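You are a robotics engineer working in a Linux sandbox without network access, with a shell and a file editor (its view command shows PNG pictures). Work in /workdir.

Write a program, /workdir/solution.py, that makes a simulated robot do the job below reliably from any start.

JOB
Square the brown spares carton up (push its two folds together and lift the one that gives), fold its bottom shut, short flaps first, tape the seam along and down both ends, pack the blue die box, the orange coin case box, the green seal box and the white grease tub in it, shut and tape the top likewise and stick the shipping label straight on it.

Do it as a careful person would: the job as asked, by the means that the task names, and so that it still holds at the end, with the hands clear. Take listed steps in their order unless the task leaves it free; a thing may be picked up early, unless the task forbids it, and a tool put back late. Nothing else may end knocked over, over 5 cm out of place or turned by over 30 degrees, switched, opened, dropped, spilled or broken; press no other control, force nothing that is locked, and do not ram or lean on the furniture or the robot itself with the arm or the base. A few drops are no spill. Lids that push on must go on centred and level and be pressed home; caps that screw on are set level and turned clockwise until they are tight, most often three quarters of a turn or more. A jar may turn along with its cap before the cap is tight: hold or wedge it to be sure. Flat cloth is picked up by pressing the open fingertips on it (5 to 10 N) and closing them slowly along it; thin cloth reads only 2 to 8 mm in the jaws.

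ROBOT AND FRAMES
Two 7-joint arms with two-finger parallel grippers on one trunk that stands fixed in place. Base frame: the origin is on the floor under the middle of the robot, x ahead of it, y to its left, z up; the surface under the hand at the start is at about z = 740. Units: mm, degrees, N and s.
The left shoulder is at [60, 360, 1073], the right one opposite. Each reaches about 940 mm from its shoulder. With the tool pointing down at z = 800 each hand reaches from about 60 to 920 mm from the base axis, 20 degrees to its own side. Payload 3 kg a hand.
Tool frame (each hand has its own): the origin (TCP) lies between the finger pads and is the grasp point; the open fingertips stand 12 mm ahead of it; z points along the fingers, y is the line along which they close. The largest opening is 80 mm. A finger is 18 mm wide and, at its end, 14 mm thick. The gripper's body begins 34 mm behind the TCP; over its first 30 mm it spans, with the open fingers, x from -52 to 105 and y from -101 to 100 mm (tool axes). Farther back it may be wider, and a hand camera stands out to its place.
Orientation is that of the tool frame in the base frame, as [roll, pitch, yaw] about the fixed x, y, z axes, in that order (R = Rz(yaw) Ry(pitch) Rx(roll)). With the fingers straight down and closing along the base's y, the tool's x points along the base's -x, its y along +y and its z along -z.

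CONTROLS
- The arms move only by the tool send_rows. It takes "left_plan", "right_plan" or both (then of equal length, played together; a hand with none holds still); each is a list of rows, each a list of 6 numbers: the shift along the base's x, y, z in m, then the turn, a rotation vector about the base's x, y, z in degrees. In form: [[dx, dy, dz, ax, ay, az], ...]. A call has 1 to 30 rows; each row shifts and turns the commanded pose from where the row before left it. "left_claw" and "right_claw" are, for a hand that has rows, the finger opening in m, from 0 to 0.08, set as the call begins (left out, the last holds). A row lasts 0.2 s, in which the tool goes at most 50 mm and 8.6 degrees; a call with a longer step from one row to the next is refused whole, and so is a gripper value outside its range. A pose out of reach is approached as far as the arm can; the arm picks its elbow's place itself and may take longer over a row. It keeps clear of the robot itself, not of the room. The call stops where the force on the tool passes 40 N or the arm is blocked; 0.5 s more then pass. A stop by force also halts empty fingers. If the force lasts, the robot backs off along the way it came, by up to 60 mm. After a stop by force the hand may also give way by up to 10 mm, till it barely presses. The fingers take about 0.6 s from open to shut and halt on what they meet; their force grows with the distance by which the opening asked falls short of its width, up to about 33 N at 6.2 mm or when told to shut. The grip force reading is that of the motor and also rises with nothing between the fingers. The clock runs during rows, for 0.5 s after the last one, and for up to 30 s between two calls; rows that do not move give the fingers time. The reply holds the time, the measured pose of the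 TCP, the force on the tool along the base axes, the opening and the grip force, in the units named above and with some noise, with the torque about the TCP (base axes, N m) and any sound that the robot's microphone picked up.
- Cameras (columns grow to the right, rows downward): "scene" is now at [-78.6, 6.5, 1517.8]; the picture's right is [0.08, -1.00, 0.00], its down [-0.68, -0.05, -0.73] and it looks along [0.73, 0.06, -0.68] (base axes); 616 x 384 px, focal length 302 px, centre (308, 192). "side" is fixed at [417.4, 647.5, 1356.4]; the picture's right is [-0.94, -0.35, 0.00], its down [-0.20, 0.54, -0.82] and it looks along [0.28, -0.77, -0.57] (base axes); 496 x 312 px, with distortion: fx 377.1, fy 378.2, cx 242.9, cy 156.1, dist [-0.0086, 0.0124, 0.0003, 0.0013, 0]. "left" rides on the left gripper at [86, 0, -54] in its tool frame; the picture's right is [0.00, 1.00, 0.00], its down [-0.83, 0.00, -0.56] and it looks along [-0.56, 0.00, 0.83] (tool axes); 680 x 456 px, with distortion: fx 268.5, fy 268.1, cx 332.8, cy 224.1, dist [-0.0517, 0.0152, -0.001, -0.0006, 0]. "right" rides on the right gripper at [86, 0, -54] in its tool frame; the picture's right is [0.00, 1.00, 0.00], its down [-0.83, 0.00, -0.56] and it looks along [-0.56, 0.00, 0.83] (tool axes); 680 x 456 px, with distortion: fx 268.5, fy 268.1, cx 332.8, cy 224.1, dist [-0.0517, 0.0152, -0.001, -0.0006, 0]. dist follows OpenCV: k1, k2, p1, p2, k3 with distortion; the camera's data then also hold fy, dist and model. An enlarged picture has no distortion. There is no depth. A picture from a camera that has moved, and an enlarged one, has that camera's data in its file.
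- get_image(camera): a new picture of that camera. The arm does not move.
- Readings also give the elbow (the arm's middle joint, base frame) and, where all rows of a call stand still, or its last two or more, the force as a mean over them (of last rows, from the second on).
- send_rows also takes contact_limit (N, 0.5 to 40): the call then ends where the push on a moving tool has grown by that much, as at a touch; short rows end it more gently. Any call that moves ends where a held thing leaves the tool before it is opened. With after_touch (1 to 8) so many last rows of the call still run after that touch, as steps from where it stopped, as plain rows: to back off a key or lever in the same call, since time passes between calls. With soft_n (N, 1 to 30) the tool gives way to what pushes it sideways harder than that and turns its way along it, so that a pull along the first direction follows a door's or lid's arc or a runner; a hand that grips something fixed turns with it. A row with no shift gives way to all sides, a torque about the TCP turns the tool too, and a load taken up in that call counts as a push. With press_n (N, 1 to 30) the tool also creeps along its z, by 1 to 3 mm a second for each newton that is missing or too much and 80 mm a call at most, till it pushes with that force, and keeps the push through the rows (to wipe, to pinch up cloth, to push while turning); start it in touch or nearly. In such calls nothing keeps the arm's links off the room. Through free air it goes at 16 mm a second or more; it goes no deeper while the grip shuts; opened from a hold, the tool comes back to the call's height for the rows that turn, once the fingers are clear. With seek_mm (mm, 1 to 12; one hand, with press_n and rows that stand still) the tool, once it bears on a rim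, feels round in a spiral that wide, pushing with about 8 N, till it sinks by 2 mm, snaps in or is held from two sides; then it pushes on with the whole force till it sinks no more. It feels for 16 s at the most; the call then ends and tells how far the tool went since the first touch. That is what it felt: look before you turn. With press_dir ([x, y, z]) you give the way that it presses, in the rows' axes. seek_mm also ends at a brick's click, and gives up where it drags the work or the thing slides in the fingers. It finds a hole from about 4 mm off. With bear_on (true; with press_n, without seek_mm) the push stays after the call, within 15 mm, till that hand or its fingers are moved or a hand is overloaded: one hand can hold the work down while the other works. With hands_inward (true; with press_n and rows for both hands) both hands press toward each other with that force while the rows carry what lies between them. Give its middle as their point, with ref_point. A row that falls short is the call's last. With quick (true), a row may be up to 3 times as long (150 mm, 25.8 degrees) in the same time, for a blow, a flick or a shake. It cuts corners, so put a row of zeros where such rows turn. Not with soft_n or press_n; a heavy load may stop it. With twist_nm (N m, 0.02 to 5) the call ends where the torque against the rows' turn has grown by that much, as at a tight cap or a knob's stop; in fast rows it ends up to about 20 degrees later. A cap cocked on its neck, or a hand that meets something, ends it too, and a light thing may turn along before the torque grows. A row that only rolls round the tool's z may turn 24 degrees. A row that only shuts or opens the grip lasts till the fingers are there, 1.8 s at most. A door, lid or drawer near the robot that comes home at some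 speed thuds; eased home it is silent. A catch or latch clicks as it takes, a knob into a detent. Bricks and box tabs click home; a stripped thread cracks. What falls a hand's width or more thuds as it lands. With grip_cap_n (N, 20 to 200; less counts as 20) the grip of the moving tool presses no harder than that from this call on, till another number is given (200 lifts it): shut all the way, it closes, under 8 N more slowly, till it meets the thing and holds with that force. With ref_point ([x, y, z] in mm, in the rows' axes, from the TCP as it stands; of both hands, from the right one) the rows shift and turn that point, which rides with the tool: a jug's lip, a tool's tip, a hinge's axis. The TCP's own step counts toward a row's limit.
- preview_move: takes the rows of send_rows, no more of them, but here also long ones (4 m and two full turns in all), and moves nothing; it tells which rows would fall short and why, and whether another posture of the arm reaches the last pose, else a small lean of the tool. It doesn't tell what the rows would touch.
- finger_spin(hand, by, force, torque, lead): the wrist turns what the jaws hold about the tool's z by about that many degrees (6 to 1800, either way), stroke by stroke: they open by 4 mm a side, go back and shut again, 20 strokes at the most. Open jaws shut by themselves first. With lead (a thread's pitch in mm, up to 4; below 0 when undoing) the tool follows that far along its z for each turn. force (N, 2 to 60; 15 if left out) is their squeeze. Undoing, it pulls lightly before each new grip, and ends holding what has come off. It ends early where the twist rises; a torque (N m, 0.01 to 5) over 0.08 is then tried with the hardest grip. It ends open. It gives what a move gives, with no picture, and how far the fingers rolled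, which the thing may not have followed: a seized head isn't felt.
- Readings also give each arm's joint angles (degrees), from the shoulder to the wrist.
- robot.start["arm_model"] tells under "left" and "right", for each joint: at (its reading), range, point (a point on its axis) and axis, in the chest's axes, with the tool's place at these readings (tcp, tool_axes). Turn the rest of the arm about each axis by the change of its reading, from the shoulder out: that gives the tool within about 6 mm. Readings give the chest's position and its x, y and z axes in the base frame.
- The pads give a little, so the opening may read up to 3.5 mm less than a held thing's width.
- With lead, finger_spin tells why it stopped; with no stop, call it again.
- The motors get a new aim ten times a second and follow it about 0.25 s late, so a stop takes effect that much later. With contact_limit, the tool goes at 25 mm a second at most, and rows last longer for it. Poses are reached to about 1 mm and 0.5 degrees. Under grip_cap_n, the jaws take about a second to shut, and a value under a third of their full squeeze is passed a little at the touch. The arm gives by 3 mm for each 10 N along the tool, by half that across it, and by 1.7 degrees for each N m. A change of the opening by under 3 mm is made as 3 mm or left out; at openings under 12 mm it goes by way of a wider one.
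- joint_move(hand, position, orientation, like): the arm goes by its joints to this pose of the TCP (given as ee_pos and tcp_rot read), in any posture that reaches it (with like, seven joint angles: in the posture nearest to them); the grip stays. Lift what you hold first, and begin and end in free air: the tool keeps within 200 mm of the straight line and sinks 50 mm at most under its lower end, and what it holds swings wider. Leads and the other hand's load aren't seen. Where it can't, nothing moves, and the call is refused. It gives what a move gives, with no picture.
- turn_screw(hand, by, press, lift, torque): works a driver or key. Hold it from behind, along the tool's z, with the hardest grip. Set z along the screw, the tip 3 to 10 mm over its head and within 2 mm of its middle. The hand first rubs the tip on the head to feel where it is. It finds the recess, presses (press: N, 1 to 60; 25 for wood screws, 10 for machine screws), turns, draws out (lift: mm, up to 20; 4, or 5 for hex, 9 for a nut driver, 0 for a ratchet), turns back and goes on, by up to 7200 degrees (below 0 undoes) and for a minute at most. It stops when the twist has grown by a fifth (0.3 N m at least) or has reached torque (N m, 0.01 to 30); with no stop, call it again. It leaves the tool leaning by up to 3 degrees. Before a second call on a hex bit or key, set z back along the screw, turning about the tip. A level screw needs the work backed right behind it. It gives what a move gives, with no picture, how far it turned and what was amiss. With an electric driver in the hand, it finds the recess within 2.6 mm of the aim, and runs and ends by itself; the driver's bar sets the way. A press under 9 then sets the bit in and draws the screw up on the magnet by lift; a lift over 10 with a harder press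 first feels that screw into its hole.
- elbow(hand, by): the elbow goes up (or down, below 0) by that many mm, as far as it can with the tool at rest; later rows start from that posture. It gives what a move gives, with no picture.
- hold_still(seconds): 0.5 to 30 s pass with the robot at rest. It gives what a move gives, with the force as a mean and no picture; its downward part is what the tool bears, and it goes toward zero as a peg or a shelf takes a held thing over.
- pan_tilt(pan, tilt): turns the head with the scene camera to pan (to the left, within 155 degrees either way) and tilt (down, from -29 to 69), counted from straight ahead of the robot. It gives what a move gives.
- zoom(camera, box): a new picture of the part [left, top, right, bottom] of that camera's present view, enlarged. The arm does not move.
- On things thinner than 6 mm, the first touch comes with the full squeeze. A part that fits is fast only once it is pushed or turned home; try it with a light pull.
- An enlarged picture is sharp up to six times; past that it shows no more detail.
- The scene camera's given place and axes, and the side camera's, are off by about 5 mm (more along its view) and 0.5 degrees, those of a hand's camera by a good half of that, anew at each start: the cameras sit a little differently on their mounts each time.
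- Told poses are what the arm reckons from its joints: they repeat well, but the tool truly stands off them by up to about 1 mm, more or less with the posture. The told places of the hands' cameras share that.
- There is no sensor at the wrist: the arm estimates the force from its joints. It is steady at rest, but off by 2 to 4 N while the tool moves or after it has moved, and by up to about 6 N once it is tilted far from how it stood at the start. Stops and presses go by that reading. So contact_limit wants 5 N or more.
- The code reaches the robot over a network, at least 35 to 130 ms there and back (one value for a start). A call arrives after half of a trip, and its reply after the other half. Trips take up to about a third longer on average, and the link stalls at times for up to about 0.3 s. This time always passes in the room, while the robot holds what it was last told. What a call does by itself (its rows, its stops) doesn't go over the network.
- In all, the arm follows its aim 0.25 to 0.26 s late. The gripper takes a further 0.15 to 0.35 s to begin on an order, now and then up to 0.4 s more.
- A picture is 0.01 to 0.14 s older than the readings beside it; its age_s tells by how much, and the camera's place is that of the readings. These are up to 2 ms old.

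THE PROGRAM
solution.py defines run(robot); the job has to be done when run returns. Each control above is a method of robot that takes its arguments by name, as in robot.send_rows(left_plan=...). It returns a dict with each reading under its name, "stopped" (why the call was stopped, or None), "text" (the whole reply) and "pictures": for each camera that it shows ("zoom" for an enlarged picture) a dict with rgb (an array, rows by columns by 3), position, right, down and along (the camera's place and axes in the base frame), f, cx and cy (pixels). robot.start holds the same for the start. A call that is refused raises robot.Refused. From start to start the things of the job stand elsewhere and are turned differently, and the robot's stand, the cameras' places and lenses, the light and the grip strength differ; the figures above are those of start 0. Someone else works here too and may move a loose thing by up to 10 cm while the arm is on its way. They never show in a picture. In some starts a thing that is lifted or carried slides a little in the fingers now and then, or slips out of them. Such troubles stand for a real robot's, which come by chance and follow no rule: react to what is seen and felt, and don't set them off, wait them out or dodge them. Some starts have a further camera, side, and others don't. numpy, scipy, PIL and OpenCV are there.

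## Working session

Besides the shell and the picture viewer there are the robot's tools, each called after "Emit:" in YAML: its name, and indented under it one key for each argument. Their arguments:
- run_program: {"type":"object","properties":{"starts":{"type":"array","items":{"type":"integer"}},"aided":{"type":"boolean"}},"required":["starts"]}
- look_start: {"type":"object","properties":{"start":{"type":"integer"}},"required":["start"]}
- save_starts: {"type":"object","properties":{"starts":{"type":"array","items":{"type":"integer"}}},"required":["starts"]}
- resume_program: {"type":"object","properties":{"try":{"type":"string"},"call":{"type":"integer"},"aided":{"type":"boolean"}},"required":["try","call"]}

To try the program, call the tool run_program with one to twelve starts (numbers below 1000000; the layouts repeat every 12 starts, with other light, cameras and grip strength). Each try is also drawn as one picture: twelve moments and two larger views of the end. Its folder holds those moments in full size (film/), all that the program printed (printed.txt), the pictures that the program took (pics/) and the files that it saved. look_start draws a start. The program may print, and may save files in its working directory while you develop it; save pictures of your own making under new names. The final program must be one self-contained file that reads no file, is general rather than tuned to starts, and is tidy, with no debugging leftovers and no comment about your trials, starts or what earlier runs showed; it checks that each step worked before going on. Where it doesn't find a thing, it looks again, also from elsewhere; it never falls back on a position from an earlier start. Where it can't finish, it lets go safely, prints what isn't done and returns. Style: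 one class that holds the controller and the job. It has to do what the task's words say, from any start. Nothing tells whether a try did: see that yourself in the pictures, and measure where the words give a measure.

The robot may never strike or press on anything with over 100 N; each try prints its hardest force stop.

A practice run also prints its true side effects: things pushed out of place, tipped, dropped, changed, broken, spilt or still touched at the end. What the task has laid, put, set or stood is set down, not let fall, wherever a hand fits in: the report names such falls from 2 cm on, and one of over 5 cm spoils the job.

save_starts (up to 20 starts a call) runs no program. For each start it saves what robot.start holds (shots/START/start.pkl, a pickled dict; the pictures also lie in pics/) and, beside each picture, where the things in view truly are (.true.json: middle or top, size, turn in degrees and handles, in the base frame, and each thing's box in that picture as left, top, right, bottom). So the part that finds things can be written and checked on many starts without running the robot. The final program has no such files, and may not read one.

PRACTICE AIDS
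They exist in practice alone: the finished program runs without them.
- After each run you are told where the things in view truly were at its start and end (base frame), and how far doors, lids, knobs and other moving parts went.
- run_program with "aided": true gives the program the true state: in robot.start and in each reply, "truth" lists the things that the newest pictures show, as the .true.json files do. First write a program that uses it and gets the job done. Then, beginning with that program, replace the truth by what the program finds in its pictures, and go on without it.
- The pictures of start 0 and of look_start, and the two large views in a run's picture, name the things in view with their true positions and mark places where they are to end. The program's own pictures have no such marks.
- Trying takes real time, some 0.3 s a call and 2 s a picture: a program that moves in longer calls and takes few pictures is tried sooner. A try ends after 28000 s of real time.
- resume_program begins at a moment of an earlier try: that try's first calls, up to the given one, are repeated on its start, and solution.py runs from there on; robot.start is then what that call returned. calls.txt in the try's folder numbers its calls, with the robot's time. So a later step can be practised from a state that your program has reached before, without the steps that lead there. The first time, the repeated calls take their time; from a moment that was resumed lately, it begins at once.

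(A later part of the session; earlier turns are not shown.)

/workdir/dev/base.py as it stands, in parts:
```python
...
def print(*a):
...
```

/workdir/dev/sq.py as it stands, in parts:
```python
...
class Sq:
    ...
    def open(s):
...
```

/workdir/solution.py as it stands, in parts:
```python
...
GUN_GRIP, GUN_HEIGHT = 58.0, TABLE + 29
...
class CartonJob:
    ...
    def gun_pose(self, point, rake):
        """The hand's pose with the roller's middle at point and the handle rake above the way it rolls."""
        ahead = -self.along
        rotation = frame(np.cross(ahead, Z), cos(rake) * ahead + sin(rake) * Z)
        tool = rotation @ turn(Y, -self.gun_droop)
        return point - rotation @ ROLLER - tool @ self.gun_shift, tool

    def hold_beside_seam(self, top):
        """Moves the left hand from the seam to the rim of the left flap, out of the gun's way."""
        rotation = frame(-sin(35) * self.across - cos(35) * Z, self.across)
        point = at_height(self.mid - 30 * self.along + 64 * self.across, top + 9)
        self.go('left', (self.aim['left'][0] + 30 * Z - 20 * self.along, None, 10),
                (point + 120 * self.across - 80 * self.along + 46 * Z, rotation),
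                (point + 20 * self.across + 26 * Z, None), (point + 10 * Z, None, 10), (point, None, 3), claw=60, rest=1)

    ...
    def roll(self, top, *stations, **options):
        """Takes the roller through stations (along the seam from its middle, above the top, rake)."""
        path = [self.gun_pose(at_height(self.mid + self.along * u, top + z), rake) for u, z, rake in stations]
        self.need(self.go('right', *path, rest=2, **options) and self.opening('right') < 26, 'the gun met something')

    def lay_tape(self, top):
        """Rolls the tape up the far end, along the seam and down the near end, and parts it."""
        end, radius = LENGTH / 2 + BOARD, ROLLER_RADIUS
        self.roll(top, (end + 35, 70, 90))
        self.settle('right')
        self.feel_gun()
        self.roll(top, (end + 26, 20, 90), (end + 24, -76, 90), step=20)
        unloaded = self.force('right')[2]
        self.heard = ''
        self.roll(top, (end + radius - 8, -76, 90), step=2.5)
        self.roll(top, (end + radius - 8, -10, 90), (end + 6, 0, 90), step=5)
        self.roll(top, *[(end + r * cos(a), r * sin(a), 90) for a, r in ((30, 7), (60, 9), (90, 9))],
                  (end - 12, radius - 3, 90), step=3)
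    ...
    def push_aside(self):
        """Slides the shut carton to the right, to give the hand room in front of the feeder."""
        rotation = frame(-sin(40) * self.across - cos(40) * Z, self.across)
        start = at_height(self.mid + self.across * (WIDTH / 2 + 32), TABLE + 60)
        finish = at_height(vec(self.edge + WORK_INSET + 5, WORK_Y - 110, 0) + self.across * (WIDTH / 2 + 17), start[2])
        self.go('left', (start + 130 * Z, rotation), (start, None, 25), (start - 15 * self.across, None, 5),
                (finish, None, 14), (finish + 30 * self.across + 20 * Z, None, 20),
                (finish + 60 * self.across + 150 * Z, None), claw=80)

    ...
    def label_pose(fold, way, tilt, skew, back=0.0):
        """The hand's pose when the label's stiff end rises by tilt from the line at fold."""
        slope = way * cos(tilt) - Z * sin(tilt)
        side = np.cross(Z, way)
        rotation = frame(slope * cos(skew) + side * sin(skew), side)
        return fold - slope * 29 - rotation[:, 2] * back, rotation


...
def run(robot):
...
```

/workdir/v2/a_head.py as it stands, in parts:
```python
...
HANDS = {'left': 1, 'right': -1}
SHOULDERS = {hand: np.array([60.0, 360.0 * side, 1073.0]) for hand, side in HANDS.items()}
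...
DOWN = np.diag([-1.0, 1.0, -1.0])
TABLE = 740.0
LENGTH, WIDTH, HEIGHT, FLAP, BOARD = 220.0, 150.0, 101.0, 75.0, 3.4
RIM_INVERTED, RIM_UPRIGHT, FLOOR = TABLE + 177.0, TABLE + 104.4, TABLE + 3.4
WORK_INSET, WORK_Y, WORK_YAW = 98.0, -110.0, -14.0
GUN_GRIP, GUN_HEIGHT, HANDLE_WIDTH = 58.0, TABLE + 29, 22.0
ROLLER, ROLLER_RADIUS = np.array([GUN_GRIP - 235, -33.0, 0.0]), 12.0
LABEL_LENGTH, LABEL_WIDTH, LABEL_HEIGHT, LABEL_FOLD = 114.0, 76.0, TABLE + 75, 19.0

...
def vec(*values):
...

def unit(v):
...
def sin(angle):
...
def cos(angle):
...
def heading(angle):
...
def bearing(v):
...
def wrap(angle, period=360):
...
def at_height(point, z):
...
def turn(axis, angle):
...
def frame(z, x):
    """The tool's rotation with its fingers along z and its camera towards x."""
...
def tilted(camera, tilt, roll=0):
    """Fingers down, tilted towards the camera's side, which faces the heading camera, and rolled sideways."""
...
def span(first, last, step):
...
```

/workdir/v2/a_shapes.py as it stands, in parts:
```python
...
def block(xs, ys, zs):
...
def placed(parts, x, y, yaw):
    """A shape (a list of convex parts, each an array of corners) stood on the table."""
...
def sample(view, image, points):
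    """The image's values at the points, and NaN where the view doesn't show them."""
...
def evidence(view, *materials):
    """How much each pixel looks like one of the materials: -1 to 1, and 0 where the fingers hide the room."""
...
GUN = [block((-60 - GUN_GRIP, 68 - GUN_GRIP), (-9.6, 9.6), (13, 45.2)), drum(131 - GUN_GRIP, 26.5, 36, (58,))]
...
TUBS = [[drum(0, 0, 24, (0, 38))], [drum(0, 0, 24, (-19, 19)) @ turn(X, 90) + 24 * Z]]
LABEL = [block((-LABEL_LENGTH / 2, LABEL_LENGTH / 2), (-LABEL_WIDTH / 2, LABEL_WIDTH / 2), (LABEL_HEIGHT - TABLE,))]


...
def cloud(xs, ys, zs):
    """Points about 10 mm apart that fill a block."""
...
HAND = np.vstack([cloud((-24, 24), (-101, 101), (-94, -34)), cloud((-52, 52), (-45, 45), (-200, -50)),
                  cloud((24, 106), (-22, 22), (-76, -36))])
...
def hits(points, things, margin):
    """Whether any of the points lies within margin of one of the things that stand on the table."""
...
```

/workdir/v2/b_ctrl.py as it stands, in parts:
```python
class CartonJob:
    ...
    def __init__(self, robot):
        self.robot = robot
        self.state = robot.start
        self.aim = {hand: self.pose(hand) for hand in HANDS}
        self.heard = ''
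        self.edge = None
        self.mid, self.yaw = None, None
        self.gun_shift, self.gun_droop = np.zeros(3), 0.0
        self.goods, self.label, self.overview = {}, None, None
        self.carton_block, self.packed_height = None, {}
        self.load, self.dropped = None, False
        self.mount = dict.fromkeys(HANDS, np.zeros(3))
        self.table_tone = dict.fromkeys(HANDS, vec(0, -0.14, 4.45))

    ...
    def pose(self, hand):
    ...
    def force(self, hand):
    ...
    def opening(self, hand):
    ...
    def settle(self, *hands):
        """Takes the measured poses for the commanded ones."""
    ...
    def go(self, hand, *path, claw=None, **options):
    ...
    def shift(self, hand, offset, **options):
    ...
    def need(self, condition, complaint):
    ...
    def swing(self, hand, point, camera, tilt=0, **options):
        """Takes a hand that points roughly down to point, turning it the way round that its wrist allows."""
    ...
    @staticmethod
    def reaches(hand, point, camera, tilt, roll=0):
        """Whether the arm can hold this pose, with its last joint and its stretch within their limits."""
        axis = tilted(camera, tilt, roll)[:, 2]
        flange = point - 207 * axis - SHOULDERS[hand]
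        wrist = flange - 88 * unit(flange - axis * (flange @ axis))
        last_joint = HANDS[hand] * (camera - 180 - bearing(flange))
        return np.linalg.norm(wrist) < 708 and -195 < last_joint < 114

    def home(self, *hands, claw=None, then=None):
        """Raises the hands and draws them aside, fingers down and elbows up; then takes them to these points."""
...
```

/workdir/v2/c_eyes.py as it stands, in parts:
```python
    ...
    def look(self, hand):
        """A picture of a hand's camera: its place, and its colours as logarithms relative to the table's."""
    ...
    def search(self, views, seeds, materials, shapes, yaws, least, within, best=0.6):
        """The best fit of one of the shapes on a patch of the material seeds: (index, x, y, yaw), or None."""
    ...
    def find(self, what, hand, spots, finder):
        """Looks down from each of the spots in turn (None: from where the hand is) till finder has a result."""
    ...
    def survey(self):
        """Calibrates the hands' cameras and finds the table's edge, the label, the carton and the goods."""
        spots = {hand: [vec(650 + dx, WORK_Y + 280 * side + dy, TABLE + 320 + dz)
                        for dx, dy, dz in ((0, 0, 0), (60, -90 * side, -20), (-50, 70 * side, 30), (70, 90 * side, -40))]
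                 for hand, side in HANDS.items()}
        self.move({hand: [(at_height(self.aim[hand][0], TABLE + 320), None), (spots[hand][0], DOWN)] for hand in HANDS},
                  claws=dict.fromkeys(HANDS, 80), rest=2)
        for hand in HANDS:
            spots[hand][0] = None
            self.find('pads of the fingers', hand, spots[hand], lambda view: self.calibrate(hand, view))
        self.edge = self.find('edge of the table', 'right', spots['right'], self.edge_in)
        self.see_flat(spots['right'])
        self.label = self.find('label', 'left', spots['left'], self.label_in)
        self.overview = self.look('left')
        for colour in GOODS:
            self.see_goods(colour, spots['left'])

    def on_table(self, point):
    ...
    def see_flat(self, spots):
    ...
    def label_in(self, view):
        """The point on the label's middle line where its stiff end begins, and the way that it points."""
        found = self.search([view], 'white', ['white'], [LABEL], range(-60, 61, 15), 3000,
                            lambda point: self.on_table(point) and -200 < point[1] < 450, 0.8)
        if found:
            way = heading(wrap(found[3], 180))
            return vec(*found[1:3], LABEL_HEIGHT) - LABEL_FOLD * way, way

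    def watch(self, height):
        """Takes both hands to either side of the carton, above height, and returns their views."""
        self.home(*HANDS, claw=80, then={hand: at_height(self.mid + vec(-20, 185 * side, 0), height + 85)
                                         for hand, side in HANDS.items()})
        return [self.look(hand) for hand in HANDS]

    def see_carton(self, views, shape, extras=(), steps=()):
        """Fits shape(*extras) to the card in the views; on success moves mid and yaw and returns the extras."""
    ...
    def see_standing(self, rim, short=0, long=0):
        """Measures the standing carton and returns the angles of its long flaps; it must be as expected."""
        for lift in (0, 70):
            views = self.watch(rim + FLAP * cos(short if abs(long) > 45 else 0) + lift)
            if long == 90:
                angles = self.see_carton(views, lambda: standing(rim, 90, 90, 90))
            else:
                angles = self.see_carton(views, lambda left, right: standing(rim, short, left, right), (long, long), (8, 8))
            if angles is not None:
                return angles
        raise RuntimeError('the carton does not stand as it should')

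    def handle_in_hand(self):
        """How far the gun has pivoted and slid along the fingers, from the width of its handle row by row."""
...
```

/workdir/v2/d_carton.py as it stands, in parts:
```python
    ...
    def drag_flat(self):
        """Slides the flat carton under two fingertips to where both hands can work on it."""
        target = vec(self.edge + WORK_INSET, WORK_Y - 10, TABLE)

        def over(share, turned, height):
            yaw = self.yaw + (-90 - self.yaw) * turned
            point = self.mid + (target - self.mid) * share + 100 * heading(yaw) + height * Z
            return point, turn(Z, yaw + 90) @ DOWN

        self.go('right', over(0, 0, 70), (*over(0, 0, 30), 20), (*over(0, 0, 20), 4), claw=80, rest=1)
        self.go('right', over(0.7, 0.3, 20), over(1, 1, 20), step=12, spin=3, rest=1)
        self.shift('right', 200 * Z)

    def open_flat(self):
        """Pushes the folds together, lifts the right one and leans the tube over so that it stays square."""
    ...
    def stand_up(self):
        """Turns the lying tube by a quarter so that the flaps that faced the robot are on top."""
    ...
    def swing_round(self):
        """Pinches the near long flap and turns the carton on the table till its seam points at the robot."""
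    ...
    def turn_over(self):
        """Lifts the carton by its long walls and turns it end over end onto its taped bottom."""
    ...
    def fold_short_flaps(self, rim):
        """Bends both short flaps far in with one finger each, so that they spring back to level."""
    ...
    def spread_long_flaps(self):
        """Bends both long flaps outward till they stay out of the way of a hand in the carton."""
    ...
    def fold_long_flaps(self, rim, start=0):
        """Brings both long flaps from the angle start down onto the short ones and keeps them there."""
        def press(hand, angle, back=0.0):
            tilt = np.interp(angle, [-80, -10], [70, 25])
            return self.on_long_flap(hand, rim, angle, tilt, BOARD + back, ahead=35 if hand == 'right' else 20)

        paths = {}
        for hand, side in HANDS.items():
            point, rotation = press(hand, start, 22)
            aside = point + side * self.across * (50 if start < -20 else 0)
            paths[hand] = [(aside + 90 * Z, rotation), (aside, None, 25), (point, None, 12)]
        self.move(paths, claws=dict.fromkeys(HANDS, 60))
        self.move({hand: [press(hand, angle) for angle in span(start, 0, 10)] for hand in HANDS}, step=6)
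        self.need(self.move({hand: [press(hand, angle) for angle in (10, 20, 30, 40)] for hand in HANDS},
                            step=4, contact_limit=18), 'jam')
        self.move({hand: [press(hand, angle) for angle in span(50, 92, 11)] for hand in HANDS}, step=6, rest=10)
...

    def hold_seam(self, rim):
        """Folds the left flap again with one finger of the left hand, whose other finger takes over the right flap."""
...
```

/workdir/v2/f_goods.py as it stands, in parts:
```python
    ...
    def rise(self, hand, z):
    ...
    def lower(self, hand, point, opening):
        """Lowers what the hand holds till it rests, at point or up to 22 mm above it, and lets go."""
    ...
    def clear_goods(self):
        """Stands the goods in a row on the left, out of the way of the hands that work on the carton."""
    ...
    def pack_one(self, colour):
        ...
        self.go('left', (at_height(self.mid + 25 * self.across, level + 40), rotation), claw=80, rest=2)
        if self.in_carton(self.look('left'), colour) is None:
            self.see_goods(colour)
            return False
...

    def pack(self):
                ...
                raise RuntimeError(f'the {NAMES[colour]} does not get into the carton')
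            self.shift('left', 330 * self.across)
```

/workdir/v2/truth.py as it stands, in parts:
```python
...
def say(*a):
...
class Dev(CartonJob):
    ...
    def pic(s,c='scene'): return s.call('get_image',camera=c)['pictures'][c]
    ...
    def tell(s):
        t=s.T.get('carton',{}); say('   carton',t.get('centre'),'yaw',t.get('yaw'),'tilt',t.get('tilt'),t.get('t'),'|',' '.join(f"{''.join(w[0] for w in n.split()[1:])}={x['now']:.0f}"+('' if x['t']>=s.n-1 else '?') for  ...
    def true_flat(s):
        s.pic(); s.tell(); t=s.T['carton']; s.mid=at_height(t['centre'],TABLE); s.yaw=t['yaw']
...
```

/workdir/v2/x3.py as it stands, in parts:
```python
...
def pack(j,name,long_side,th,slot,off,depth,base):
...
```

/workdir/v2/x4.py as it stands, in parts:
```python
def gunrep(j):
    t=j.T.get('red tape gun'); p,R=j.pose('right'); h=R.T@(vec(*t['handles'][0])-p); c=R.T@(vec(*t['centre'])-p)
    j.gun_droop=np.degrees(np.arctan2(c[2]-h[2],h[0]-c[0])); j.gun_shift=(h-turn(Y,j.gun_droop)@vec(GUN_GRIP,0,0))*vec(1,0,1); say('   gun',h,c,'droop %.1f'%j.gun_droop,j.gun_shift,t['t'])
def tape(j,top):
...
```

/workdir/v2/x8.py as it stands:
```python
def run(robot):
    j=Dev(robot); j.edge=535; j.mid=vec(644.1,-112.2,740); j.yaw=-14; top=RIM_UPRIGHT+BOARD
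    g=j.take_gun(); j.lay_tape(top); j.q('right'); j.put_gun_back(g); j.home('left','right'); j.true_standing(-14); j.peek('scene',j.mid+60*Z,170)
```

```bash
cd /workdir; cat > v2/e_tape.py <<'E'

    # ------------------------------------------------------------------ taping

    def see_gun(self, near):
        """The point at which the gun is gripped and the way that it points, looked for around near."""
        def finder(view):
            return self.search([view], 'red', ['red'], [GUN], range(-180, 180, 20), 900,
                               lambda point: self.on_table(point) and -900 < point[1] < WORK_Y - 60)

        above = vec(min(near[0] - 40, 720), near[1], TABLE + 180)
        spots = [None] + [above + vec(*offset) for offset in ((0, 0, 0), (-60, -110, 100), (-60, 110, 100))]
        _, x, y, yaw = self.find('tape gun', 'right', spots, finder)
        return vec(x, y, GUN_HEIGHT), wrap(yaw)

    def grip_gun(self, point, yaw):
        """Closes the right hand on the gun's handle and returns where the gun lies, or None after a miss."""
        def grasp():
            options = [(point - back * heading(yaw), tilt, back) for back in (0, 15, 30, 45, 60, 80) for tilt in (0, -7)]
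            return next((option for option in options if self.reaches('right', option[0], 180 + yaw, option[1], stretch=716)), options[-1])

        for _ in range(3):
            grip, tilt, back = grasp()
            self.swing('right', grip + 60 * Z, 180 + yaw, tilt, claw=80)
            last, (point, yaw) = point, self.see_gun(point)
            if np.linalg.norm(point - last) < 15:
                break
        grip, tilt, back = grasp()
        self.go('right', (grip + 45 * Z, tilted(180 + yaw, tilt)), claw=52)
        self.go('right', (grip, None, 5), contact_limit=14, rest=1)
        if np.linalg.norm(self.pose('right')[0] - grip) < 5 and 19 < self.grip('right', 0, grip_cap_n=200) < 25:
            if not back:
                self.load, self.dropped = ('right', 'gun'), False
                return point, yaw
            self.shift('right', -(back + 5) * unit(at_height(grip - SHOULDERS['right'], 0)) + 3 * Z, step=6, rest=1)
        self.grip('right', 52)
        self.rise('right', TABLE + 130)
        self.grip('right', 80)
        return None

    def take_gun(self):
        """Finds the gun, grips it by its handle, close to its head, and brings it next to the carton."""
        for _ in range(5):
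            near = self.gun_place[0] if self.gun_place else vec(760, -560, GUN_HEIGHT)
            self.swing('right', vec(min(near[0] - 40, 720), near[1], TABLE + 180), 180, claw=80)
            place = self.grip_gun(*self.see_gun(near))
            if place is None:
                continue
            self.gun_place = self.gun_place or place
            self.gun_shift, self.gun_droop = np.zeros(3), 0.0
            self.rise('right', GUN_HEIGHT + 30)
            if self.holds_gun():
                self.swing('right', vec(700, -480, GUN_HEIGHT + 40), 180)
            if self.holds_gun():
                return
        raise RuntimeError('cannot take the tape gun')

    def holds_gun(self):
        if self.load and (self.dropped or self.opening('right') < 12):
            self.load, self.dropped = None, False
            self.grip('right', 80)
        return self.load is not None

    def put_gun_back(self):
        """Lays the gun down where it was found."""
        point, yaw = self.gun_place
        self.go('right', (vec(640, -450, TABLE + 280), DOWN), rest=1)
        if self.holds_gun():
            self.handle_in_hand()
            rotation = tilted(180 + yaw, 0) @ turn(Y, -self.gun_droop)
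            point = point - rotation @ (self.gun_shift * Z)
            while not self.reaches('right', point, 180 + yaw, -self.gun_droop, stretch=718):
                point = point - 4 * X
            self.go('right', (point + 55 * Z, rotation))
        if not self.holds_gun():
            self.take_gun()
            return self.put_gun_back()
        self.lower('right', point, 52)
        self.go('right', (point + 55 * Z, None, 20), (point + 130 * Z - 90 * X, None))

    def gun_pose(self, point, rake):
        """The hand's pose with the roller's middle at point and the handle rake above the way it rolls."""
        ahead = -self.along
        rotation = frame(np.cross(ahead, Z), cos(rake) * ahead + sin(rake) * Z)
        tool = rotation @ turn(Y, -self.gun_droop)
        return point - rotation @ ROLLER - tool @ self.gun_shift, tool

    def roll(self, top, *stations, **options):
        """Takes the roller through stations (along the seam from its middle, above the top, rake)."""
        path = [self.gun_pose(at_height(self.mid + self.along * u, top + z), rake) for u, z, rake in stations]
        arrived = self.go('right', *path, rest=2, **options)
        self.need(self.holds_gun(), 'the tape gun has slipped out')
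        self.need(arrived or 'contact_limit' in options, 'the tape gun has met something')

    def hold_beside_seam(self, top):
        """Moves the left hand from the seam to the rim of the left flap, out of the gun's way."""
        rotation = frame(-sin(35) * self.across - cos(35) * Z, self.across)
        point = at_height(self.mid - 30 * self.along + 64 * self.across, top + 9)
        self.go('left', (self.aim['left'][0] + 30 * Z - 20 * self.along, None, 10),
                (point + 120 * self.across - 80 * self.along + 46 * Z, rotation),
                (point + 20 * self.across + 26 * Z, None), (point + 10 * Z, None, 10), (point, None, 3), claw=60, rest=1)

    def lay_tape(self, top):
        """Rolls the tape up the far end, along the seam and down the near end, and parts it.

        Returns whether tape was heard to come off the gun on all three faces.
        """
        end, radius, ripped = LENGTH / 2 + BOARD, ROLLER_RADIUS, []

        def listen():
            ripped.append('rip' in self.heard)
            self.heard = ''

        self.rise('right', TABLE + 150)
        self.go('right', (vec(700, -450, TABLE + 260), DOWN))
        self.roll(top, (end + 35, 70, 90))
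        self.settle('right')
        self.handle_in_hand()
        self.roll(top, (end + 26, 20, 90), (end + 24, -TAB, 90), step=20)
        unloaded, self.heard = self.force('right'), ''
        self.roll(top, (end + radius - 8, -TAB, 90), step=2.5)
        self.roll(top, (end + radius - 8, -10, 90), (end + 6, 0, 90), step=5)
        listen()
        self.roll(top, (end + 6, radius + 12, 90), (end - 6, radius + 12, 90), step=5)
        self.roll(top, (end - 6, radius - 16, 90), step=1.5, contact_limit=6)
        self.gun_shift[0] -= (self.pose('right')[0] - self.gun_pose(at_height(self.mid + self.along * (end - 6), top + radius - 3), 90)[0])[2]
        self.settle('right')
        for _ in range(4):
            self.roll(top, (end - 12, radius - 3, 90), step=1.5)
            missing = 9 - (self.force('right') - unloaded)[2]
            if abs(missing) < 2:
                break
            self.gun_shift[0] += np.clip(missing / 2.7, -2.5, 2.5)
        self.roll(top, (-8, radius - 3, 90), step=6)
        listen()
        self.hold_beside_seam(top)
        self.roll(top, *[(u, radius - np.interp(u, [-100, -8], [4.5, 3]), np.interp(u, [-100, -8], [40, 90]))
                         for u in span(-18, 8 - end, 10)], step=8, spin=3)
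        self.roll(top, (-end - 4, 9, 40), (-end - 16, 5, 40), (-end - 17, -7, 40), (-end - 5, -8, 40), step=3)
        listen()
        self.roll(top, (-end - 5, -TAB, 40), step=4)
        listen()
        self.roll(top, (-end - 22, -TAB, 40), step=5)
        self.roll(top, (-end - 60, -52, 50), (-end - 110, -50, 70), (-end - 165, -30, 90), step=20, spin=6)
        self.roll(top, (-end - 150, 60, 90))
        return all(ripped)

    def tape_cover(self, views, top):
        """The share of the seam on which the views show tape."""
        seam = cloud((-LENGTH / 2, LENGTH / 2), (-12, 12), (top - TABLE,) * 2)
        points, = placed([seam], *self.mid[:2], self.yaw)
        return np.mean(np.any([sample(view, evidence(view, 'tape'), points) > 0 for view in views], axis=0))
E
cat > v2/g_label.py <<'E'

    # ------------------------------------------------------------------ label

    def push_aside(self):
        """Slides the shut carton to the right, to give the hand room in front of the feeder."""
        rotation = frame(-sin(40) * self.across - cos(40) * Z, self.across)
        target = vec(self.edge + WORK_INSET + 5, WORK_Y - 110, TABLE)
        start = at_height(self.mid + self.across * (WIDTH / 2 + 32), TABLE + 60)
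        finish = at_height(target + self.across * (WIDTH / 2 + 17), start[2])
        self.go('left', (start + 130 * Z, rotation), (start, None, 25), (start - 15 * self.across, None, 5),
                (finish, None, 14), (finish + 30 * self.across + 20 * Z, None, 20),
                (finish + 60 * self.across + 150 * Z, None), claw=80)
        self.mid = target

    @staticmethod
    def label_pose(fold, way, tilt, skew, back=0.0):
        """The hand's pose when the label's stiff end rises by tilt from the line at fold."""
        slope = way * cos(tilt) - Z * sin(tilt)
        side = np.cross(Z, way)
        rotation = frame(slope * cos(skew) + side * sin(skew), side)
        return fold - slope * 29 - rotation[:, 2] * back, rotation

    def see_label(self):
        above = vec(min(self.label[0][0] - 60, 720), self.label[0][1], TABLE + 260)
        self.label = self.find('label', 'left', [above, above + vec(-50, 70, 50), above + vec(-20, -70, 50)], self.label_in)
        fold, way = self.label
        return fold, way, max(0.0, bearing(fold - SHOULDERS['left']) + 30 - bearing(way))

    def lay_label(self, top):
        """Draws the label from its feeder by the free end and lays it beside the tape, along the seam."""
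        fold, way, skew = self.see_label()
        point, rotation = self.label_pose(fold - 100 * way, way, 32, skew)
        carton = SimpleNamespace(point=self.mid, yaw=self.yaw, size=(LENGTH + 8, WIDTH + 8, top - TABLE))
        if any(hits(HAND @ rotation.T + point + ahead * way, [carton], 22) for ahead in (0, 50, 100)):
            self.home('right')
            self.push_aside()
            self.see_standing(RIM_UPRIGHT, 90, 90)
            fold, way, skew = self.see_label()
        self.home('right')

        def held(point, direction, tilt, back=0.0):
            return self.label_pose(point, direction, tilt, skew, back)

        self.go('left', held(fold - 40 * way + 90 * Z, way, 32), held(fold - 35 * way, way, 32), (*held(fold, way, 32), 6), claw=60)
        self.grip('left', 0, grip_cap_n=200)
        self.go('left', held(fold - 15 * way + 5 * Z, way, 32), held(fold - 70 * way + 25 * Z, way, 32), step=6)
        u = self.along
        place = at_height(self.mid + LABEL_ASIDE * self.across - LABEL_FOLD * u, top)
        self.go('left', held(at_height(fold - 100 * way, top + 110), way, 32), held(place + 29 * u + 100 * Z, u, 35), step=25, rest=3)
        self.go('left', *[held(place + ahead * u + above * Z, u, tilt) for ahead, above, tilt in
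                          ((29, 64, 35), (27, 56, 35), (17, 45, 38), (8, 30, 44), (2, 14, 50), (0, 2, 53))], step=3, spin=3, rest=2)
        self.grip('left', 14)
        self.go('left', held(place + 2 * Z, u, 53, 60), step=4, rest=1)

    def label_on_carton(self, views, top):
        """The label's middle and its angle to the seam, if it lies on the carton."""
        found = self.search(views, 'white', ['white'], [label(top)], range(-90, 90, 15), 2500,
                            lambda point: np.linalg.norm((point - self.mid)[:2]) < 110, 0.7)
        return found and (vec(*found[1:3], top), wrap(found[3] - self.yaw, 180))

    def press_label(self, middle, angle):
        """Dabs the label down with both fingertips, from one end to the other."""
        path = []
        for ahead in (45, 15, -15, -45):
            point = middle + ahead * heading(self.yaw + angle) + 10 * Z
            path += [(point + 9 * Z, None, 12), (point, None, 3), (point, None), (point + 9 * Z, None, 6)]
        self.go('left', (path[0][0] + 50 * Z, tilted(180 + self.yaw + angle, 0)), *path, (path[-1][0] + 60 * Z, None), claw=36)

    def stick_label(self):
        top = RIM_UPRIGHT + BOARD
        for _ in range(3):
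            self.lay_label(top)
            views = self.watch(top + 40)
            found = self.label_on_carton(views, top)
            if found:
                self.press_label(*found)
                self.need(abs(found[1]) < 10, f'the label is {found[1]:.0f} degrees askew')
                return
        raise RuntimeError('the label is not on the carton')

    # ------------------------------------------------------------------ the job

    def square_up(self):
        """Brings the flat carton to the work place, opens it and stands it up with its bottom flaps on top."""
        for _ in range(6):
            above = vec(min(self.mid[0] - 40, 700), self.mid[1] - 60, TABLE + 290)
            self.see_flat([above, above + vec(-50, -90, 40), above + vec(-50, 90, 40)])
            if np.linalg.norm(self.mid - vec(self.edge + WORK_INSET, WORK_Y - 10, TABLE)) > 22 or abs(self.yaw + 90) > 7:
                self.drag_flat()
                continue
            self.open_flat()
            lean = self.see_carton(self.watch(TABLE + 200), tube, (0,), (8,))
            if lean is not None and abs(lean[0]) < 20:
                break
        else:
            raise RuntimeError('the carton does not open')
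        self.carton_block = None
        self.stand_up()
        self.see_standing(RIM_INVERTED)
        self.centre_carton(RIM_INVERTED)

    def centre_carton(self, rim):
        """Brings the open carton to the work place and returns the angles of its long flaps."""
        for _ in range(4):
            self.swing_round()
            angles = self.see_standing(rim)
            if np.linalg.norm(self.mid - vec(self.edge + WORK_INSET, WORK_Y, TABLE)) < 25 and abs(self.yaw - WORK_YAW) < 8:
                return angles
        raise RuntimeError('the carton does not come to the work place')

    def shut_and_tape(self, rim, spread):
        """Folds the upper flaps, short ones first, and tapes the seam."""
        top = rim + BOARD
        self.fold_short_flaps(rim)
        self.fold_long_flaps(rim, spread)
        self.hold_seam(rim)
        self.take_gun()
        heard = self.lay_tape(top)
        self.put_gun_back()
        views = self.see_standing(rim, 90, 90)
        self.need(heard, 'the tape is not on')

    def work(self):
        self.survey()
        self.clear_goods()
        self.square_up()
        self.shut_and_tape(RIM_INVERTED, 0)
        self.turn_over()
        self.see_standing(RIM_UPRIGHT)
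        self.spread_long_flaps()
        self.see_standing(RIM_UPRIGHT, 0, -50)
        self.pack()
        self.see_standing(RIM_UPRIGHT, 0, -50)
        self.shut_and_tape(RIM_UPRIGHT, -55)
        self.stick_label()
        self.home(*HANDS)
E
python3 - <<'E'
s=open('/workdir/v2/a_head.py').read()
s=s.replace("LABEL_LENGTH, LABEL_WIDTH, LABEL_HEIGHT, LABEL_FOLD = 114.0, 76.0, TABLE + 75, 19.0","TAB = 50.0\nLABEL_LENGTH, LABEL_WIDTH, LABEL_HEIGHT, LABEL_FOLD, LABEL_ASIDE = 114.0, 76.0, TABLE + 75, 19.0, 35.0")
open('/workdir/v2/a_head.py','w').write(s)
s=open('/workdir/v2/a_shapes.py').read()
s=s.replace('''LABEL = [block((-LABEL_LENGTH / 2, LABEL_LENGTH / 2), (-LABEL_WIDTH / 2, LABEL_WIDTH / 2), (LABEL_HEIGHT - TABLE,))]
''','''

def label(z):
    return [block((-LABEL_LENGTH / 2, LABEL_LENGTH / 2), (-LABEL_WIDTH / 2, LABEL_WIDTH / 2), (z - TABLE,))]
''')
open('/workdir/v2/a_shapes.py','w').write(s)
s=open('/workdir/v2/c_eyes.py').read()
s=s.replace("[LABEL], range","[label(LABEL_HEIGHT)], range")
s=s.replace('''        self.see_flat(spots['right'])
''','''        self.see_flat(spots['right'])
        self.carton_block = 75, (376, 252, 12)
''')
open('/workdir/v2/c_eyes.py','w').write(s)
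s=open('/workdir/v2/b_ctrl.py').read()
s=s.replace("def reaches(hand, point, camera, tilt, roll=0):","def reaches(hand, point, camera, tilt, roll=0, stretch=708):").replace("np.linalg.norm(wrist) < 708","np.linalg.norm(wrist) < stretch")
s=s.replace("self.gun_shift, self.gun_droop = np.zeros(3), 0.0","self.gun_place, self.gun_shift, self.gun_droop = None, np.zeros(3), 0.0")
open('/workdir/v2/b_ctrl.py','w').write(s)
s=open('/workdir/v2/d_carton.py').read()
s=s.replace('''        self.shift('right', 200 * Z)
''','''        self.shift('right', 200 * Z)
        self.mid, self.yaw = target, -90
''')
open('/workdir/v2/d_carton.py','w').write(s)
E
grep -n "def run" -A14 v2/x7.py v2/x8.py v2/x6.py v2/x5.py v2/x4.py v2/x3.py v2/x2.py v2/x1.py | cut -c1-260 | head -90
```

```text
v2/x7.py:15:def run(robot):
v2/x7.py-16-    j=Dev(robot); j.edge=535; j.true_standing(-14); top=RIM_UPRIGHT+BOARD
v2/x7.py-17-    j.fold_short_flaps(RIM_UPRIGHT); j.home('left','right'); j.true_standing(-14); j.fold_long_flaps(RIM_UPRIGHT,-72); j.home('left','right'); j.true_standing(-14)
v2/x7.py-18-    g=j.take_gun(); j.hold_seam(top); j.true_standing(-14); j.lay_tape(top); j.q('right'); j.put_gun_back(g); j.home('left','right'); j.true_standing(-14); j.peek('scene',j.mid+60*Z,170)
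v2/x7.py-19-    j.push_aside(); j.home('left'); j.true_standing(-14); label(j,top)
--
v2/x8.py:1:def run(robot):
v2/x8.py-2-    j=Dev(robot); j.edge=535; j.mid=vec(644.1,-112.2,740); j.yaw=-14; top=RIM_UPRIGHT+BOARD
v2/x8.py-3-    g=j.take_gun(); j.lay_tape(top); j.q('right'); j.put_gun_back(g); j.home('left','right'); j.true_standing(-14); j.peek('scene',j.mid+60*Z,170)
--
v2/x6.py:1:def run(robot):
v2/x6.py-2-    j=Dev(robot); j.home('left','right'); j.pic(); t=j.T['shipping label']; a=heading(t['yaw']+90); end=vec(*t['centre'])-57*a; side=np.cross(Z,a)
v2/x6.py-3-    def R(d): return frame(a*cos(d)-Z*sin(d),side)
v2/x6.py-4-    def P(tip,d): return tip-12*R(d)[:,2],R(d)
v2/x6.py-5-    def lab():
v2/x6.py-6-        j.peek('right',j.pose('left')[0]+a*45,110); t=j.T['shipping label']; d=vec(*t['centre'])-j.pose('left')[0]; say('    label ahead %.0f side %.0f up %.0f'%(d@a,d@side,d[2]),t['size'],t['yaw'],t['tilt'],t['foot_top_z'],t['t']==j.n)
v2/x6.py-7-    look=frame(side*cos(62)-Z*sin(62),-side); j.go('right',(at_height(end-side*190-a*40,905),look))
v2/x6.py-8-    j.go('left',P(end-a*50+Z*120,35),claw=30); j.pic('left'); j.go('left',P(end-a*20,35),step=20); j.q('left'); lab()
v2/x6.py-9-    j.go('left',P(end+a*18,35),step=6); lab(); j.grip('left',0); lab(); j.pic('left')
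v2/x6.py-10-    for d,z in ((-10,4),(-50,8),(-100,15),(-130,60)): j.go('left',P(end+a*d+Z*z,35),step=6,rest=2); lab()
v2/x6.py-11-    j.pic('left')
v2/x6.py-12-    for d in (15,55): j.go('left',P(end-a*130+Z*90,d),step=10,rest=4); lab()
--
v2/x5.py:1:def run(robot):
v2/x5.py-2-    j=Dev(robot); j.loud=False; j.home('left','right'); q0=j.state['right_joint angles']; say(q0,j.state['left_joint angles'])
v2/x5.py-3-    for cx,top,dz in ((630,848,0),(630,848,-120),(630,848,-220),(630,920,-120),(705,848,-120)):
v2/x5.py-4-        j.mid=vec(cx,-110,TABLE); j.yaw=-14; u=j.along; K=at_height(j.mid+u*113.4,top); N=K-u*226.8; G=j.gun_pose; o=[]
v2/x5.py-5-        def q(): o.append(' '.join('%d'%a for a in j.state['right_joint angles'])+' z%d'%j.state['right_elbow'][2])
v2/x5.py-6-        j.go('right',(vec(700,-450,1000),DOWN),G(K+u*35+60*Z,90),G(K+u*12-72*Z,90)); q(); j.go('right',G(K+12*Z,90),G(K-u*120+12*Z,90),step=25); q()
v2/x5.py-7-        if dz: j.call('elbow',hand='right',by=dz); q()
v2/x5.py-8-        j.go('right',G(N+12*Z,42),G(N-u*12-66*Z,42),step=15,spin=4); q(); j.go('right',G(N-u*90+50*Z,42),step=25); q()
v2/x5.py-9-        j.go('right',(vec(620,-450,1050),DOWN)); q(); say(cx,top,dz,' | '.join(o))
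v2/x5.py-10-        j.call('joint_move',hand='right',position=[520,-490,1080],orientation=[180,0,180],like=q0); j.settle('right')
--
v2/x4.py:28:def run(robot):
v2/x4.py-29-    j=Dev(robot); j.edge=535; j.true_standing(-14); j.peek('scene',vec(980,-190,860),190)
v2/x4.py-30-    j.fold_short_flaps(RIM_UPRIGHT); j.home('left','right'); j.true_standing(-14); j.fold_long_flaps(RIM_UPRIGHT,-72); j.home('left','right'); j.true_standing(-14)
v2/x4.py-31-    tape(j,RIM_UPRIGHT+BOARD); j.true_standing(-14); j.peek('scene',vec(839,260,815),110)
--
v2/x3.py:15:def run(robot):
v2/x3.py-16-    j=Dev(robot); j.edge=535; j.true_standing(-14); j.peek('scene',vec(900,-520,769),170)
v2/x3.py-17-    j.turn_over(); j.q(); j.home('left','right'); j.true_standing(-14)
v2/x3.py-18-    j.spread_long_flaps(); j.home('left','right'); j.true_standing(-14)
v2/x3.py-19-    pack(j,'blue die box',True,25,-45,0,4,0); pack(j,'orange coin case box',False,18,22,20,2,0); pack(j,'green seal box',False,15,26,24,8,35); pack(j,'white grease tub',False,15,-44,0,20,40)
--
v2/x2.py:30:def run(robot):
v2/x2.py-31-    j=Dev(robot); j.edge=535; j.true_standing(-14); tape(j,RIM_INVERTED+BOARD)
--
v2/x1.py:1:def run(robot):
v2/x1.py-2-    j=Dev(robot); j.edge=535; j.home('left','right'); j.pic()
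v2/x1.py-3-    for name,y in (('white grease tub',520),('blue die box',450),('green seal box',380),('orange coin case box',310)):
v2/x1.py-4-        t=j.T[name]; p=at_height(t['centre'],757); R=turn(Z,wrap(t['yaw'],180) if 'tub' not in name else 0)@DOWN; j.loud=False
v2/x1.py-5-        j.go('left',(p+110*Z,R),(p,None,20),claw=76); j.grip('left',0,grip_cap_n=20)
v2/x1.py-6-        R=turn(Z,0 if 'blue' in name else 76)@DOWN; q=vec(630,y,757.3)
v2/x1.py-7-        j.go('left',(p+110*Z,None,25),(q+110*Z,R),(q+15*Z,None,25),(q,None,6)); j.grip('left',76); j.shift('left',90*Z); j.loud=True
v2/x1.py-8-    j.home('left'); j.true_flat(); j.drag_flat(); j.home('right'); j.true_flat(); j.open_flat(); j.home('left','right'); j.true_flat()
v2/x1.py-9-    j.stand_up(); j.q(); j.home('left','right'); j.true_standing(-90); j.swing_round(); j.home('right'); j.true_standing(-14)
v2/x1.py-10-    j.fold_short_flaps(RIM_INVERTED); j.q(); j.home('left','right'); j.true_standing(-14); j.fold_long_flaps(RIM_INVERTED); j.home('left','right'); j.true_standing(-14)
```

```bash
cd /workdir; python3 - <<'E'
s=open('/workdir/v2/g_label.py').read()
a=s.index("    def shut_and_tape(")
s=s[:a]+'''    def shut(self, rim):
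        """Folds the upper flaps, short ones first, and leaves the left hand holding them down."""
        self.fold_short_flaps(rim)
        angles = self.see_standing(rim, 90, min(self.flaps))
        self.fold_long_flaps(rim, min(*angles, 0))
        self.hold_seam(rim)

    def tape(self, rim):
        self.take_gun()
        heard = self.lay_tape(rim + BOARD)
        self.put_gun_back()
        self.see_standing(rim, 90, 90)
        self.need(heard and self.tape_cover(self.views, rim + BOARD) > 0.8, 'the tape is not on')

    def set_upright(self):
        self.turn_over()
        self.see_standing(RIM_UPRIGHT)
        self.spread_long_flaps()
        self.see_standing(RIM_UPRIGHT, 0, -60)

    def steps(self):
        return [('look round', self.survey),
                ('move the goods aside', self.clear_goods),
                ('square the carton up', self.square_up),
                ('stand the carton up', self.stand_carton),
                ('fold the bottom shut', lambda: self.shut(RIM_INVERTED)),
                ('tape the bottom', lambda: self.tape(RIM_INVERTED)),
                ('turn the carton upright', self.set_upright),
                ('pack the goods', self.pack),
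                ('fold the top shut', lambda: self.shut(RIM_UPRIGHT)),
                ('tape the top', lambda: self.tape(RIM_UPRIGHT)),
                ('stick the label on', self.stick_label)]
'''
s=s.replace('''        self.carton_block = None
        self.stand_up()''','''        self.carton_block = None

    def stand_carton(self):
        self.stand_up()''')
s=s.replace('''        """Brings the open carton to the work place and returns the angles of its long flaps."""''','''        """Brings the open carton to the work place."""''').replace('''            angles = self.see_standing(rim)
            if np''','''            self.see_standing(rim)
            if np''').replace("                return angles\n","                return\n")
s=s.replace('''            views = self.watch(top + 40)
            found = self.label_on_carton(views, top)''','''            found = self.label_on_carton(self.watch(top + 40), top)''')
open('/workdir/v2/g_label.py','w').write(s)
s=open('/workdir/v2/c_eyes.py').read()
s=s.replace('''        return [self.look(hand) for hand in HANDS]
''','''        self.views = [self.look(hand) for hand in HANDS]
        return self.views
''')
s=s.replace('''            if angles is not None:
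                return angles''','''            if angles is not None:
                self.flaps = angles
                return angles''')
open('/workdir/v2/c_eyes.py','w').write(s)
s=open('/workdir/v2/b_ctrl.py').read()
s=s.replace("self.mid, self.yaw = None, None","self.mid, self.yaw, self.flaps, self.views = None, None, [], []")
open('/workdir/v2/b_ctrl.py','w').write(s)
s=open('/workdir/v2/f_goods.py').read()
s=s.replace('''            self.shift('left', 330 * self.across)
''','''        self.see_standing(RIM_UPRIGHT, 0, min(self.flaps))
''')
s=s.replace('''        if self.in_carton(self.look('left'), colour) is None:
            self.see_goods(colour)''','''        packed = self.in_carton(self.look('left'), colour)
        self.shift('left', 330 * self.across)
        if packed is None:
            self.see_goods(colour)''')
open('/workdir/v2/f_goods.py','w').write(s)

s=open('/workdir/v2/truth.py').read()
a=s.index("    def true_flat(s):")
s=s[:a]+'''    NM={'blue':'blue die box','orange':'orange coin case box','green':'green seal box','red':'white grease tub'}
    def fresh(s,name):
        t=s.T.get(name); return t if t and t['t']>=s.n-1 else None
    def see_goods(s,colour,*a,**k):
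        g=super().see_goods(colour,*a,**k); t=s.fresh(s.NM[colour])
        say('  see',colour,g.point[:2],'%.0f'%g.yaw,'' if g.flat else g.size,*(['err',(g.point-t['centre'])[:2],'%.0f'%wrap(g.yaw-t['yaw'],180)*(colour!='red'),'tilt %s'%t['tilt'] if t['tilt'] else ''] if t else [])); return g
    def see_flat(s,*a):
        super().see_flat(*a); t=s.fresh('carton'); say('  flat',s.mid[:2],'%.1f'%s.yaw,*(['err',(s.mid-t['centre'])[:2],'%.1f'%wrap(s.yaw-t['yaw'],180)] if t else []))
    def label_in(s,view):
        r=super().label_in(view); t=s.fresh('shipping label')
        if r and t: say('  label',r[0],'%.1f'%bearing(r[1]),'err',r[0]+19*r[1]-t['centre'],'%.1f'%wrap(bearing(r[1])-t['yaw']-90,180))
        return r
    def label_on_carton(s,*a):
        r=super().label_on_carton(*a); t=s.fresh('shipping label')
        if r: say('  label on: u %.0f v %.0f angle %.1f'%((r[0]-s.mid)@s.along,(r[0]-s.mid)@s.across,r[1]),t and (r[0]-t['centre'],wrap(t['yaw']+90-s.yaw,180),t['tilt'],t['foot_top_z']))
        return r
    def see_carton(s,views,shape,*a):
        r=super().see_carton(views,shape,*a); t=s.fresh('carton'); o=[]
        if t:
            f=at_height(t['centre'],TABLE); y=s.yaw+wrap(t['yaw']-s.yaw,180); d=s.mid-f
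            o=['err u %.1f v %.1f yaw %.1f'%(d@heading(y),abs(d@heading(y+90))-76.7*(shape is not tube),s.yaw-y)]
        say('  carton',s.mid[:2],'%.1f'%s.yaw,r and np.array(r),'grade %.2f'%s.last,*o)
        if t: s.tell()
        return r
    def see_gun(s,near):
        p,y=super().see_gun(near); t=s.fresh('red tape gun')
        say('  gun',p[:2],'%.1f'%y,*(['err',(p-GUN_GRIP*heading(t['yaw'])-t['handles'][0])[:2],'%.1f'%wrap(y-t['yaw'])] if t else [])); return p,y
    def handle_in_hand(j):
        super().handle_in_hand(); t=j.fresh('red tape gun'); o=[]
        if t:
            p,R=j.pose('right'); h=R.T@(vec(*t['handles'][0])-p); c=R.T@(vec(*t['centre'])-p); d=np.degrees(np.arctan2(c[2]-h[2],h[0]-c[0])); o=['true %.1f'%d,h-turn(Y,d)@vec(GUN_GRIP,0,0)]
        say('  in hand %.1f'%j.gun_droop,j.gun_shift,*o)
    def tape_cover(s,*a):
        r=super().tape_cover(*a); say('  cover %.2f'%r); return r
    def in_carton(s,view,c):
        r=super().in_carton(view,c); t=s.fresh(s.NM[c]); d=t and vec(*t['centre'])-s.mid
        say('  in carton',c,r and np.array(r),t and (vec(d@s.along,d@s.across),t['foot_top_z'],t['tilt'],round(wrap(t['yaw']-s.yaw,180)))); return r
import pickle,base64,traceback
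def work(robot,first=0,last=99,state=None,loud=True):
    j=Dev(robot); j.loud=loud
    if state: vars(j).update(pickle.loads(base64.b64decode(state)))
    if state and first<8 and first!=5: j.overview=j.look('left')
    try:
        for i,(name,step) in list(enumerate(j.steps()))[first:last+1]:
            pickle.dump({k:v for k,v in vars(j).items() if k not in('robot','state','overview','views','T','cams','loud')},open(f'cp{i}.pkl','wb'))
            say(f'== {i} {name} @{j.n} {j.state["time"]:.0f}s'); step()
        j.home(*HANDS); say('== done',j.state['time'])
    except Exception:
        say(traceback.format_exc()[-700:]); j.pic()
    return j
'''
open('/workdir/v2/truth.py','w').write(s)
E
cat > v2/go <<'E'
#!/usr/bin/env python3
# go [first last [rundir]] [q]
import sys,glob,base64,pickle,subprocess
a=sys.argv[1:]; loud='q' not in a; a=[x for x in a if x!='q']; first,last=(int(a[0]),int(a[1])) if a else (0,99); st=None
if first:
    f=glob.glob(f'/workdir/runs/{a[2]}*/**/cp{first}.pkl',recursive=True)[0]; b=open(f,'rb').read(); st=base64.b64encode(b).decode(); print(f,'call',pickle.loads(b)['n'])
open('/workdir/v2/xx.py','w').write(f'def run(robot):\n    work(robot,{first},{last},{st!r},{loud})\n')
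subprocess.run(['/workdir/v2/mk','xx.py'])
E
chmod +x v2/go; v2/go 0 99; wc -l solution.py
```

```text
1486 solution.py
```

Emit:
run_program:
  starts: [0]
  aided: true

```text
start 0: the program ran to its end; ended at 309 s after 166 calls; force stops 0; side effects: sp carton back bottom is still touched; sp carton front bottom is still touched; picture: runs/052_start0/film.png
truly, at the start (base frame, mm): brown spares carton middle [731.0, -161.0, 742.0], turned -105.0 degrees; blue die box middle [618.0, 131.0, 760.0], turned -73.0 degrees; brown spares carton inside top [688.0, -149.0, 818.0], turned -105.0 degrees; orange coin case box middle [624.0, 32.0, 757.0], turned -41.0 degrees; green seal box middle [724.0, 100.0, 752.0], turned -23.0 degrees; white grease tub middle [645.0, 223.0, 759.0], turned 169.0 degrees; shipping label middle [839.0, 260.0, 815.0], turned -95.0 degrees; brown spares carton back bottom flap middle [607.0, -283.0, 751.0], turned to 0.0 degrees (shut 90.0, open 0.0); brown spares carton back wall middle [693.0, -306.0, 751.0], turned to 178.0 degrees (shut 90.0, open 0.0); brown spares carton right bottom flap middle [602.0, -318.0, 744.0], turned to -0.0 degrees (shut 90.0, open 0.0); brown spares carton front bottom flap middle [645.0, -138.0, 742.0], turned to 0.0 degrees (shut 90.0, open 0.0); brown spares carton left bottom flap middle [658.0, -105.0, 748.0], turned to 0.0 degrees (shut 90.0, open 0.0); brown spares carton left wall middle [740.0, -127.0, 748.0], turned to 2.0 degrees (shut 90.0, open 0.0); brown spares carton back top flap middle [779.0, -328.0, 751.0], turned to 0.0 degrees (shut 90.0, open 0.0); brown spares carton front top flap middle [817.0, -183.0, 742.0], turned to 0.0 degrees (shut 90.0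, open 0.0); brown spares carton left top flap middle [822.0, -148.0, 748.0], turned to 0.0 degrees (shut 90.0, open 0.0)
truly, at the end (base frame, mm): brown spares carton middle [623.0, -182.0, 866.0], turned -16.0 degrees; blue die box middle [637.0, 400.0, 760.0], turned -14.0 degrees; brown spares carton inside top [644.0, -108.0, 911.0], turned -16.0 degrees; orange coin case box middle [637.0, 321.0, 757.0], turned -104.0 degrees; green seal box middle [636.0, 560.0, 752.0], turned -104.0 degrees; white grease tub middle [637.0, 480.0, 759.0], turned 169.0 degrees; shipping label middle [839.0, 260.0, 815.0], turned -95.0 degrees; brown spares carton left bottom flap middle [575.0, -90.0, 913.0], turned to 89.6 degrees (shut 90.0, open 0.0); brown spares carton left wall middle [539.0, -78.0, 866.0], turned to 87.4 degrees (shut 90.0, open 0.0); brown spares carton front bottom flap middle [633.0, -146.0, 922.0], turned to 82.5 degrees (shut 90.0, open 0.0); brown spares carton back bottom flap middle [660.0, -73.0, 921.0], turned to 84.6 degrees (shut 90.0, open 0.0); brown spares carton back wall middle [671.0, -36.0, 867.0], turned to 92.6 degrees (shut 90.0, open 0.0); brown spares carton left top flap middle [539.0, -78.0, 781.0], turned to 0.0 degrees (shut 90.0, open 0.0); brown spares carton right bottom flap middle [718.0, -128.0, 911.0], turned to 93.3 degrees (shut 90.0, open 0.0); brown spares carton front top flap middle [623.0, -180.0, 778.0], turned to 2.4 degrees (shut 90.0, open 0.0); brown spares carton back top flap middle [671.0, -36.0, 778.0], turned to -0.4 degrees (shut 90.0, open 0.0)
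truly, parts that move: brown spares carton back bottom flap turns from 90 (shut) to 0 (open) degrees: 0 at the start, 0 to 88.9 on the way, 84.6 at the end; brown spares carton back wall turns from 90 (shut) to 0 (open) degrees: 178 at the start, 45.9 to 178 on the way, 92.6 at the end; brown spares carton right bottom flap turns from 90 (shut) to 0 (open) degrees: -0 at the start, -0 to 159.1 on the way, 93.3 at the end; brown spares carton front bottom flap turns from 90 (shut) to 0 (open) degrees: 0 at the start, 0 to 88.5 on the way, 82.5 at the end; brown spares carton left bottom flap turns from 90 (shut) to 0 (open) degrees: 0 at the start, 0 to 148.9 on the way, 89.6 at the end; brown spares carton left wall turns from 90 (shut) to 0 (open) degrees: 2 at the start, 2 to 134.1 on the way, 87.4 at the end; brown spares carton back top flap turns from 90 (shut) to 0 (open) degrees: 0 at the start, -0.6 to 1.5 on the way, -0.4 at the end; brown spares carton front top flap turns from 90 (shut) to 0 (open) degrees: 0 at the start, -1.1 to 2.4 on the way, 2.4 at the end
```

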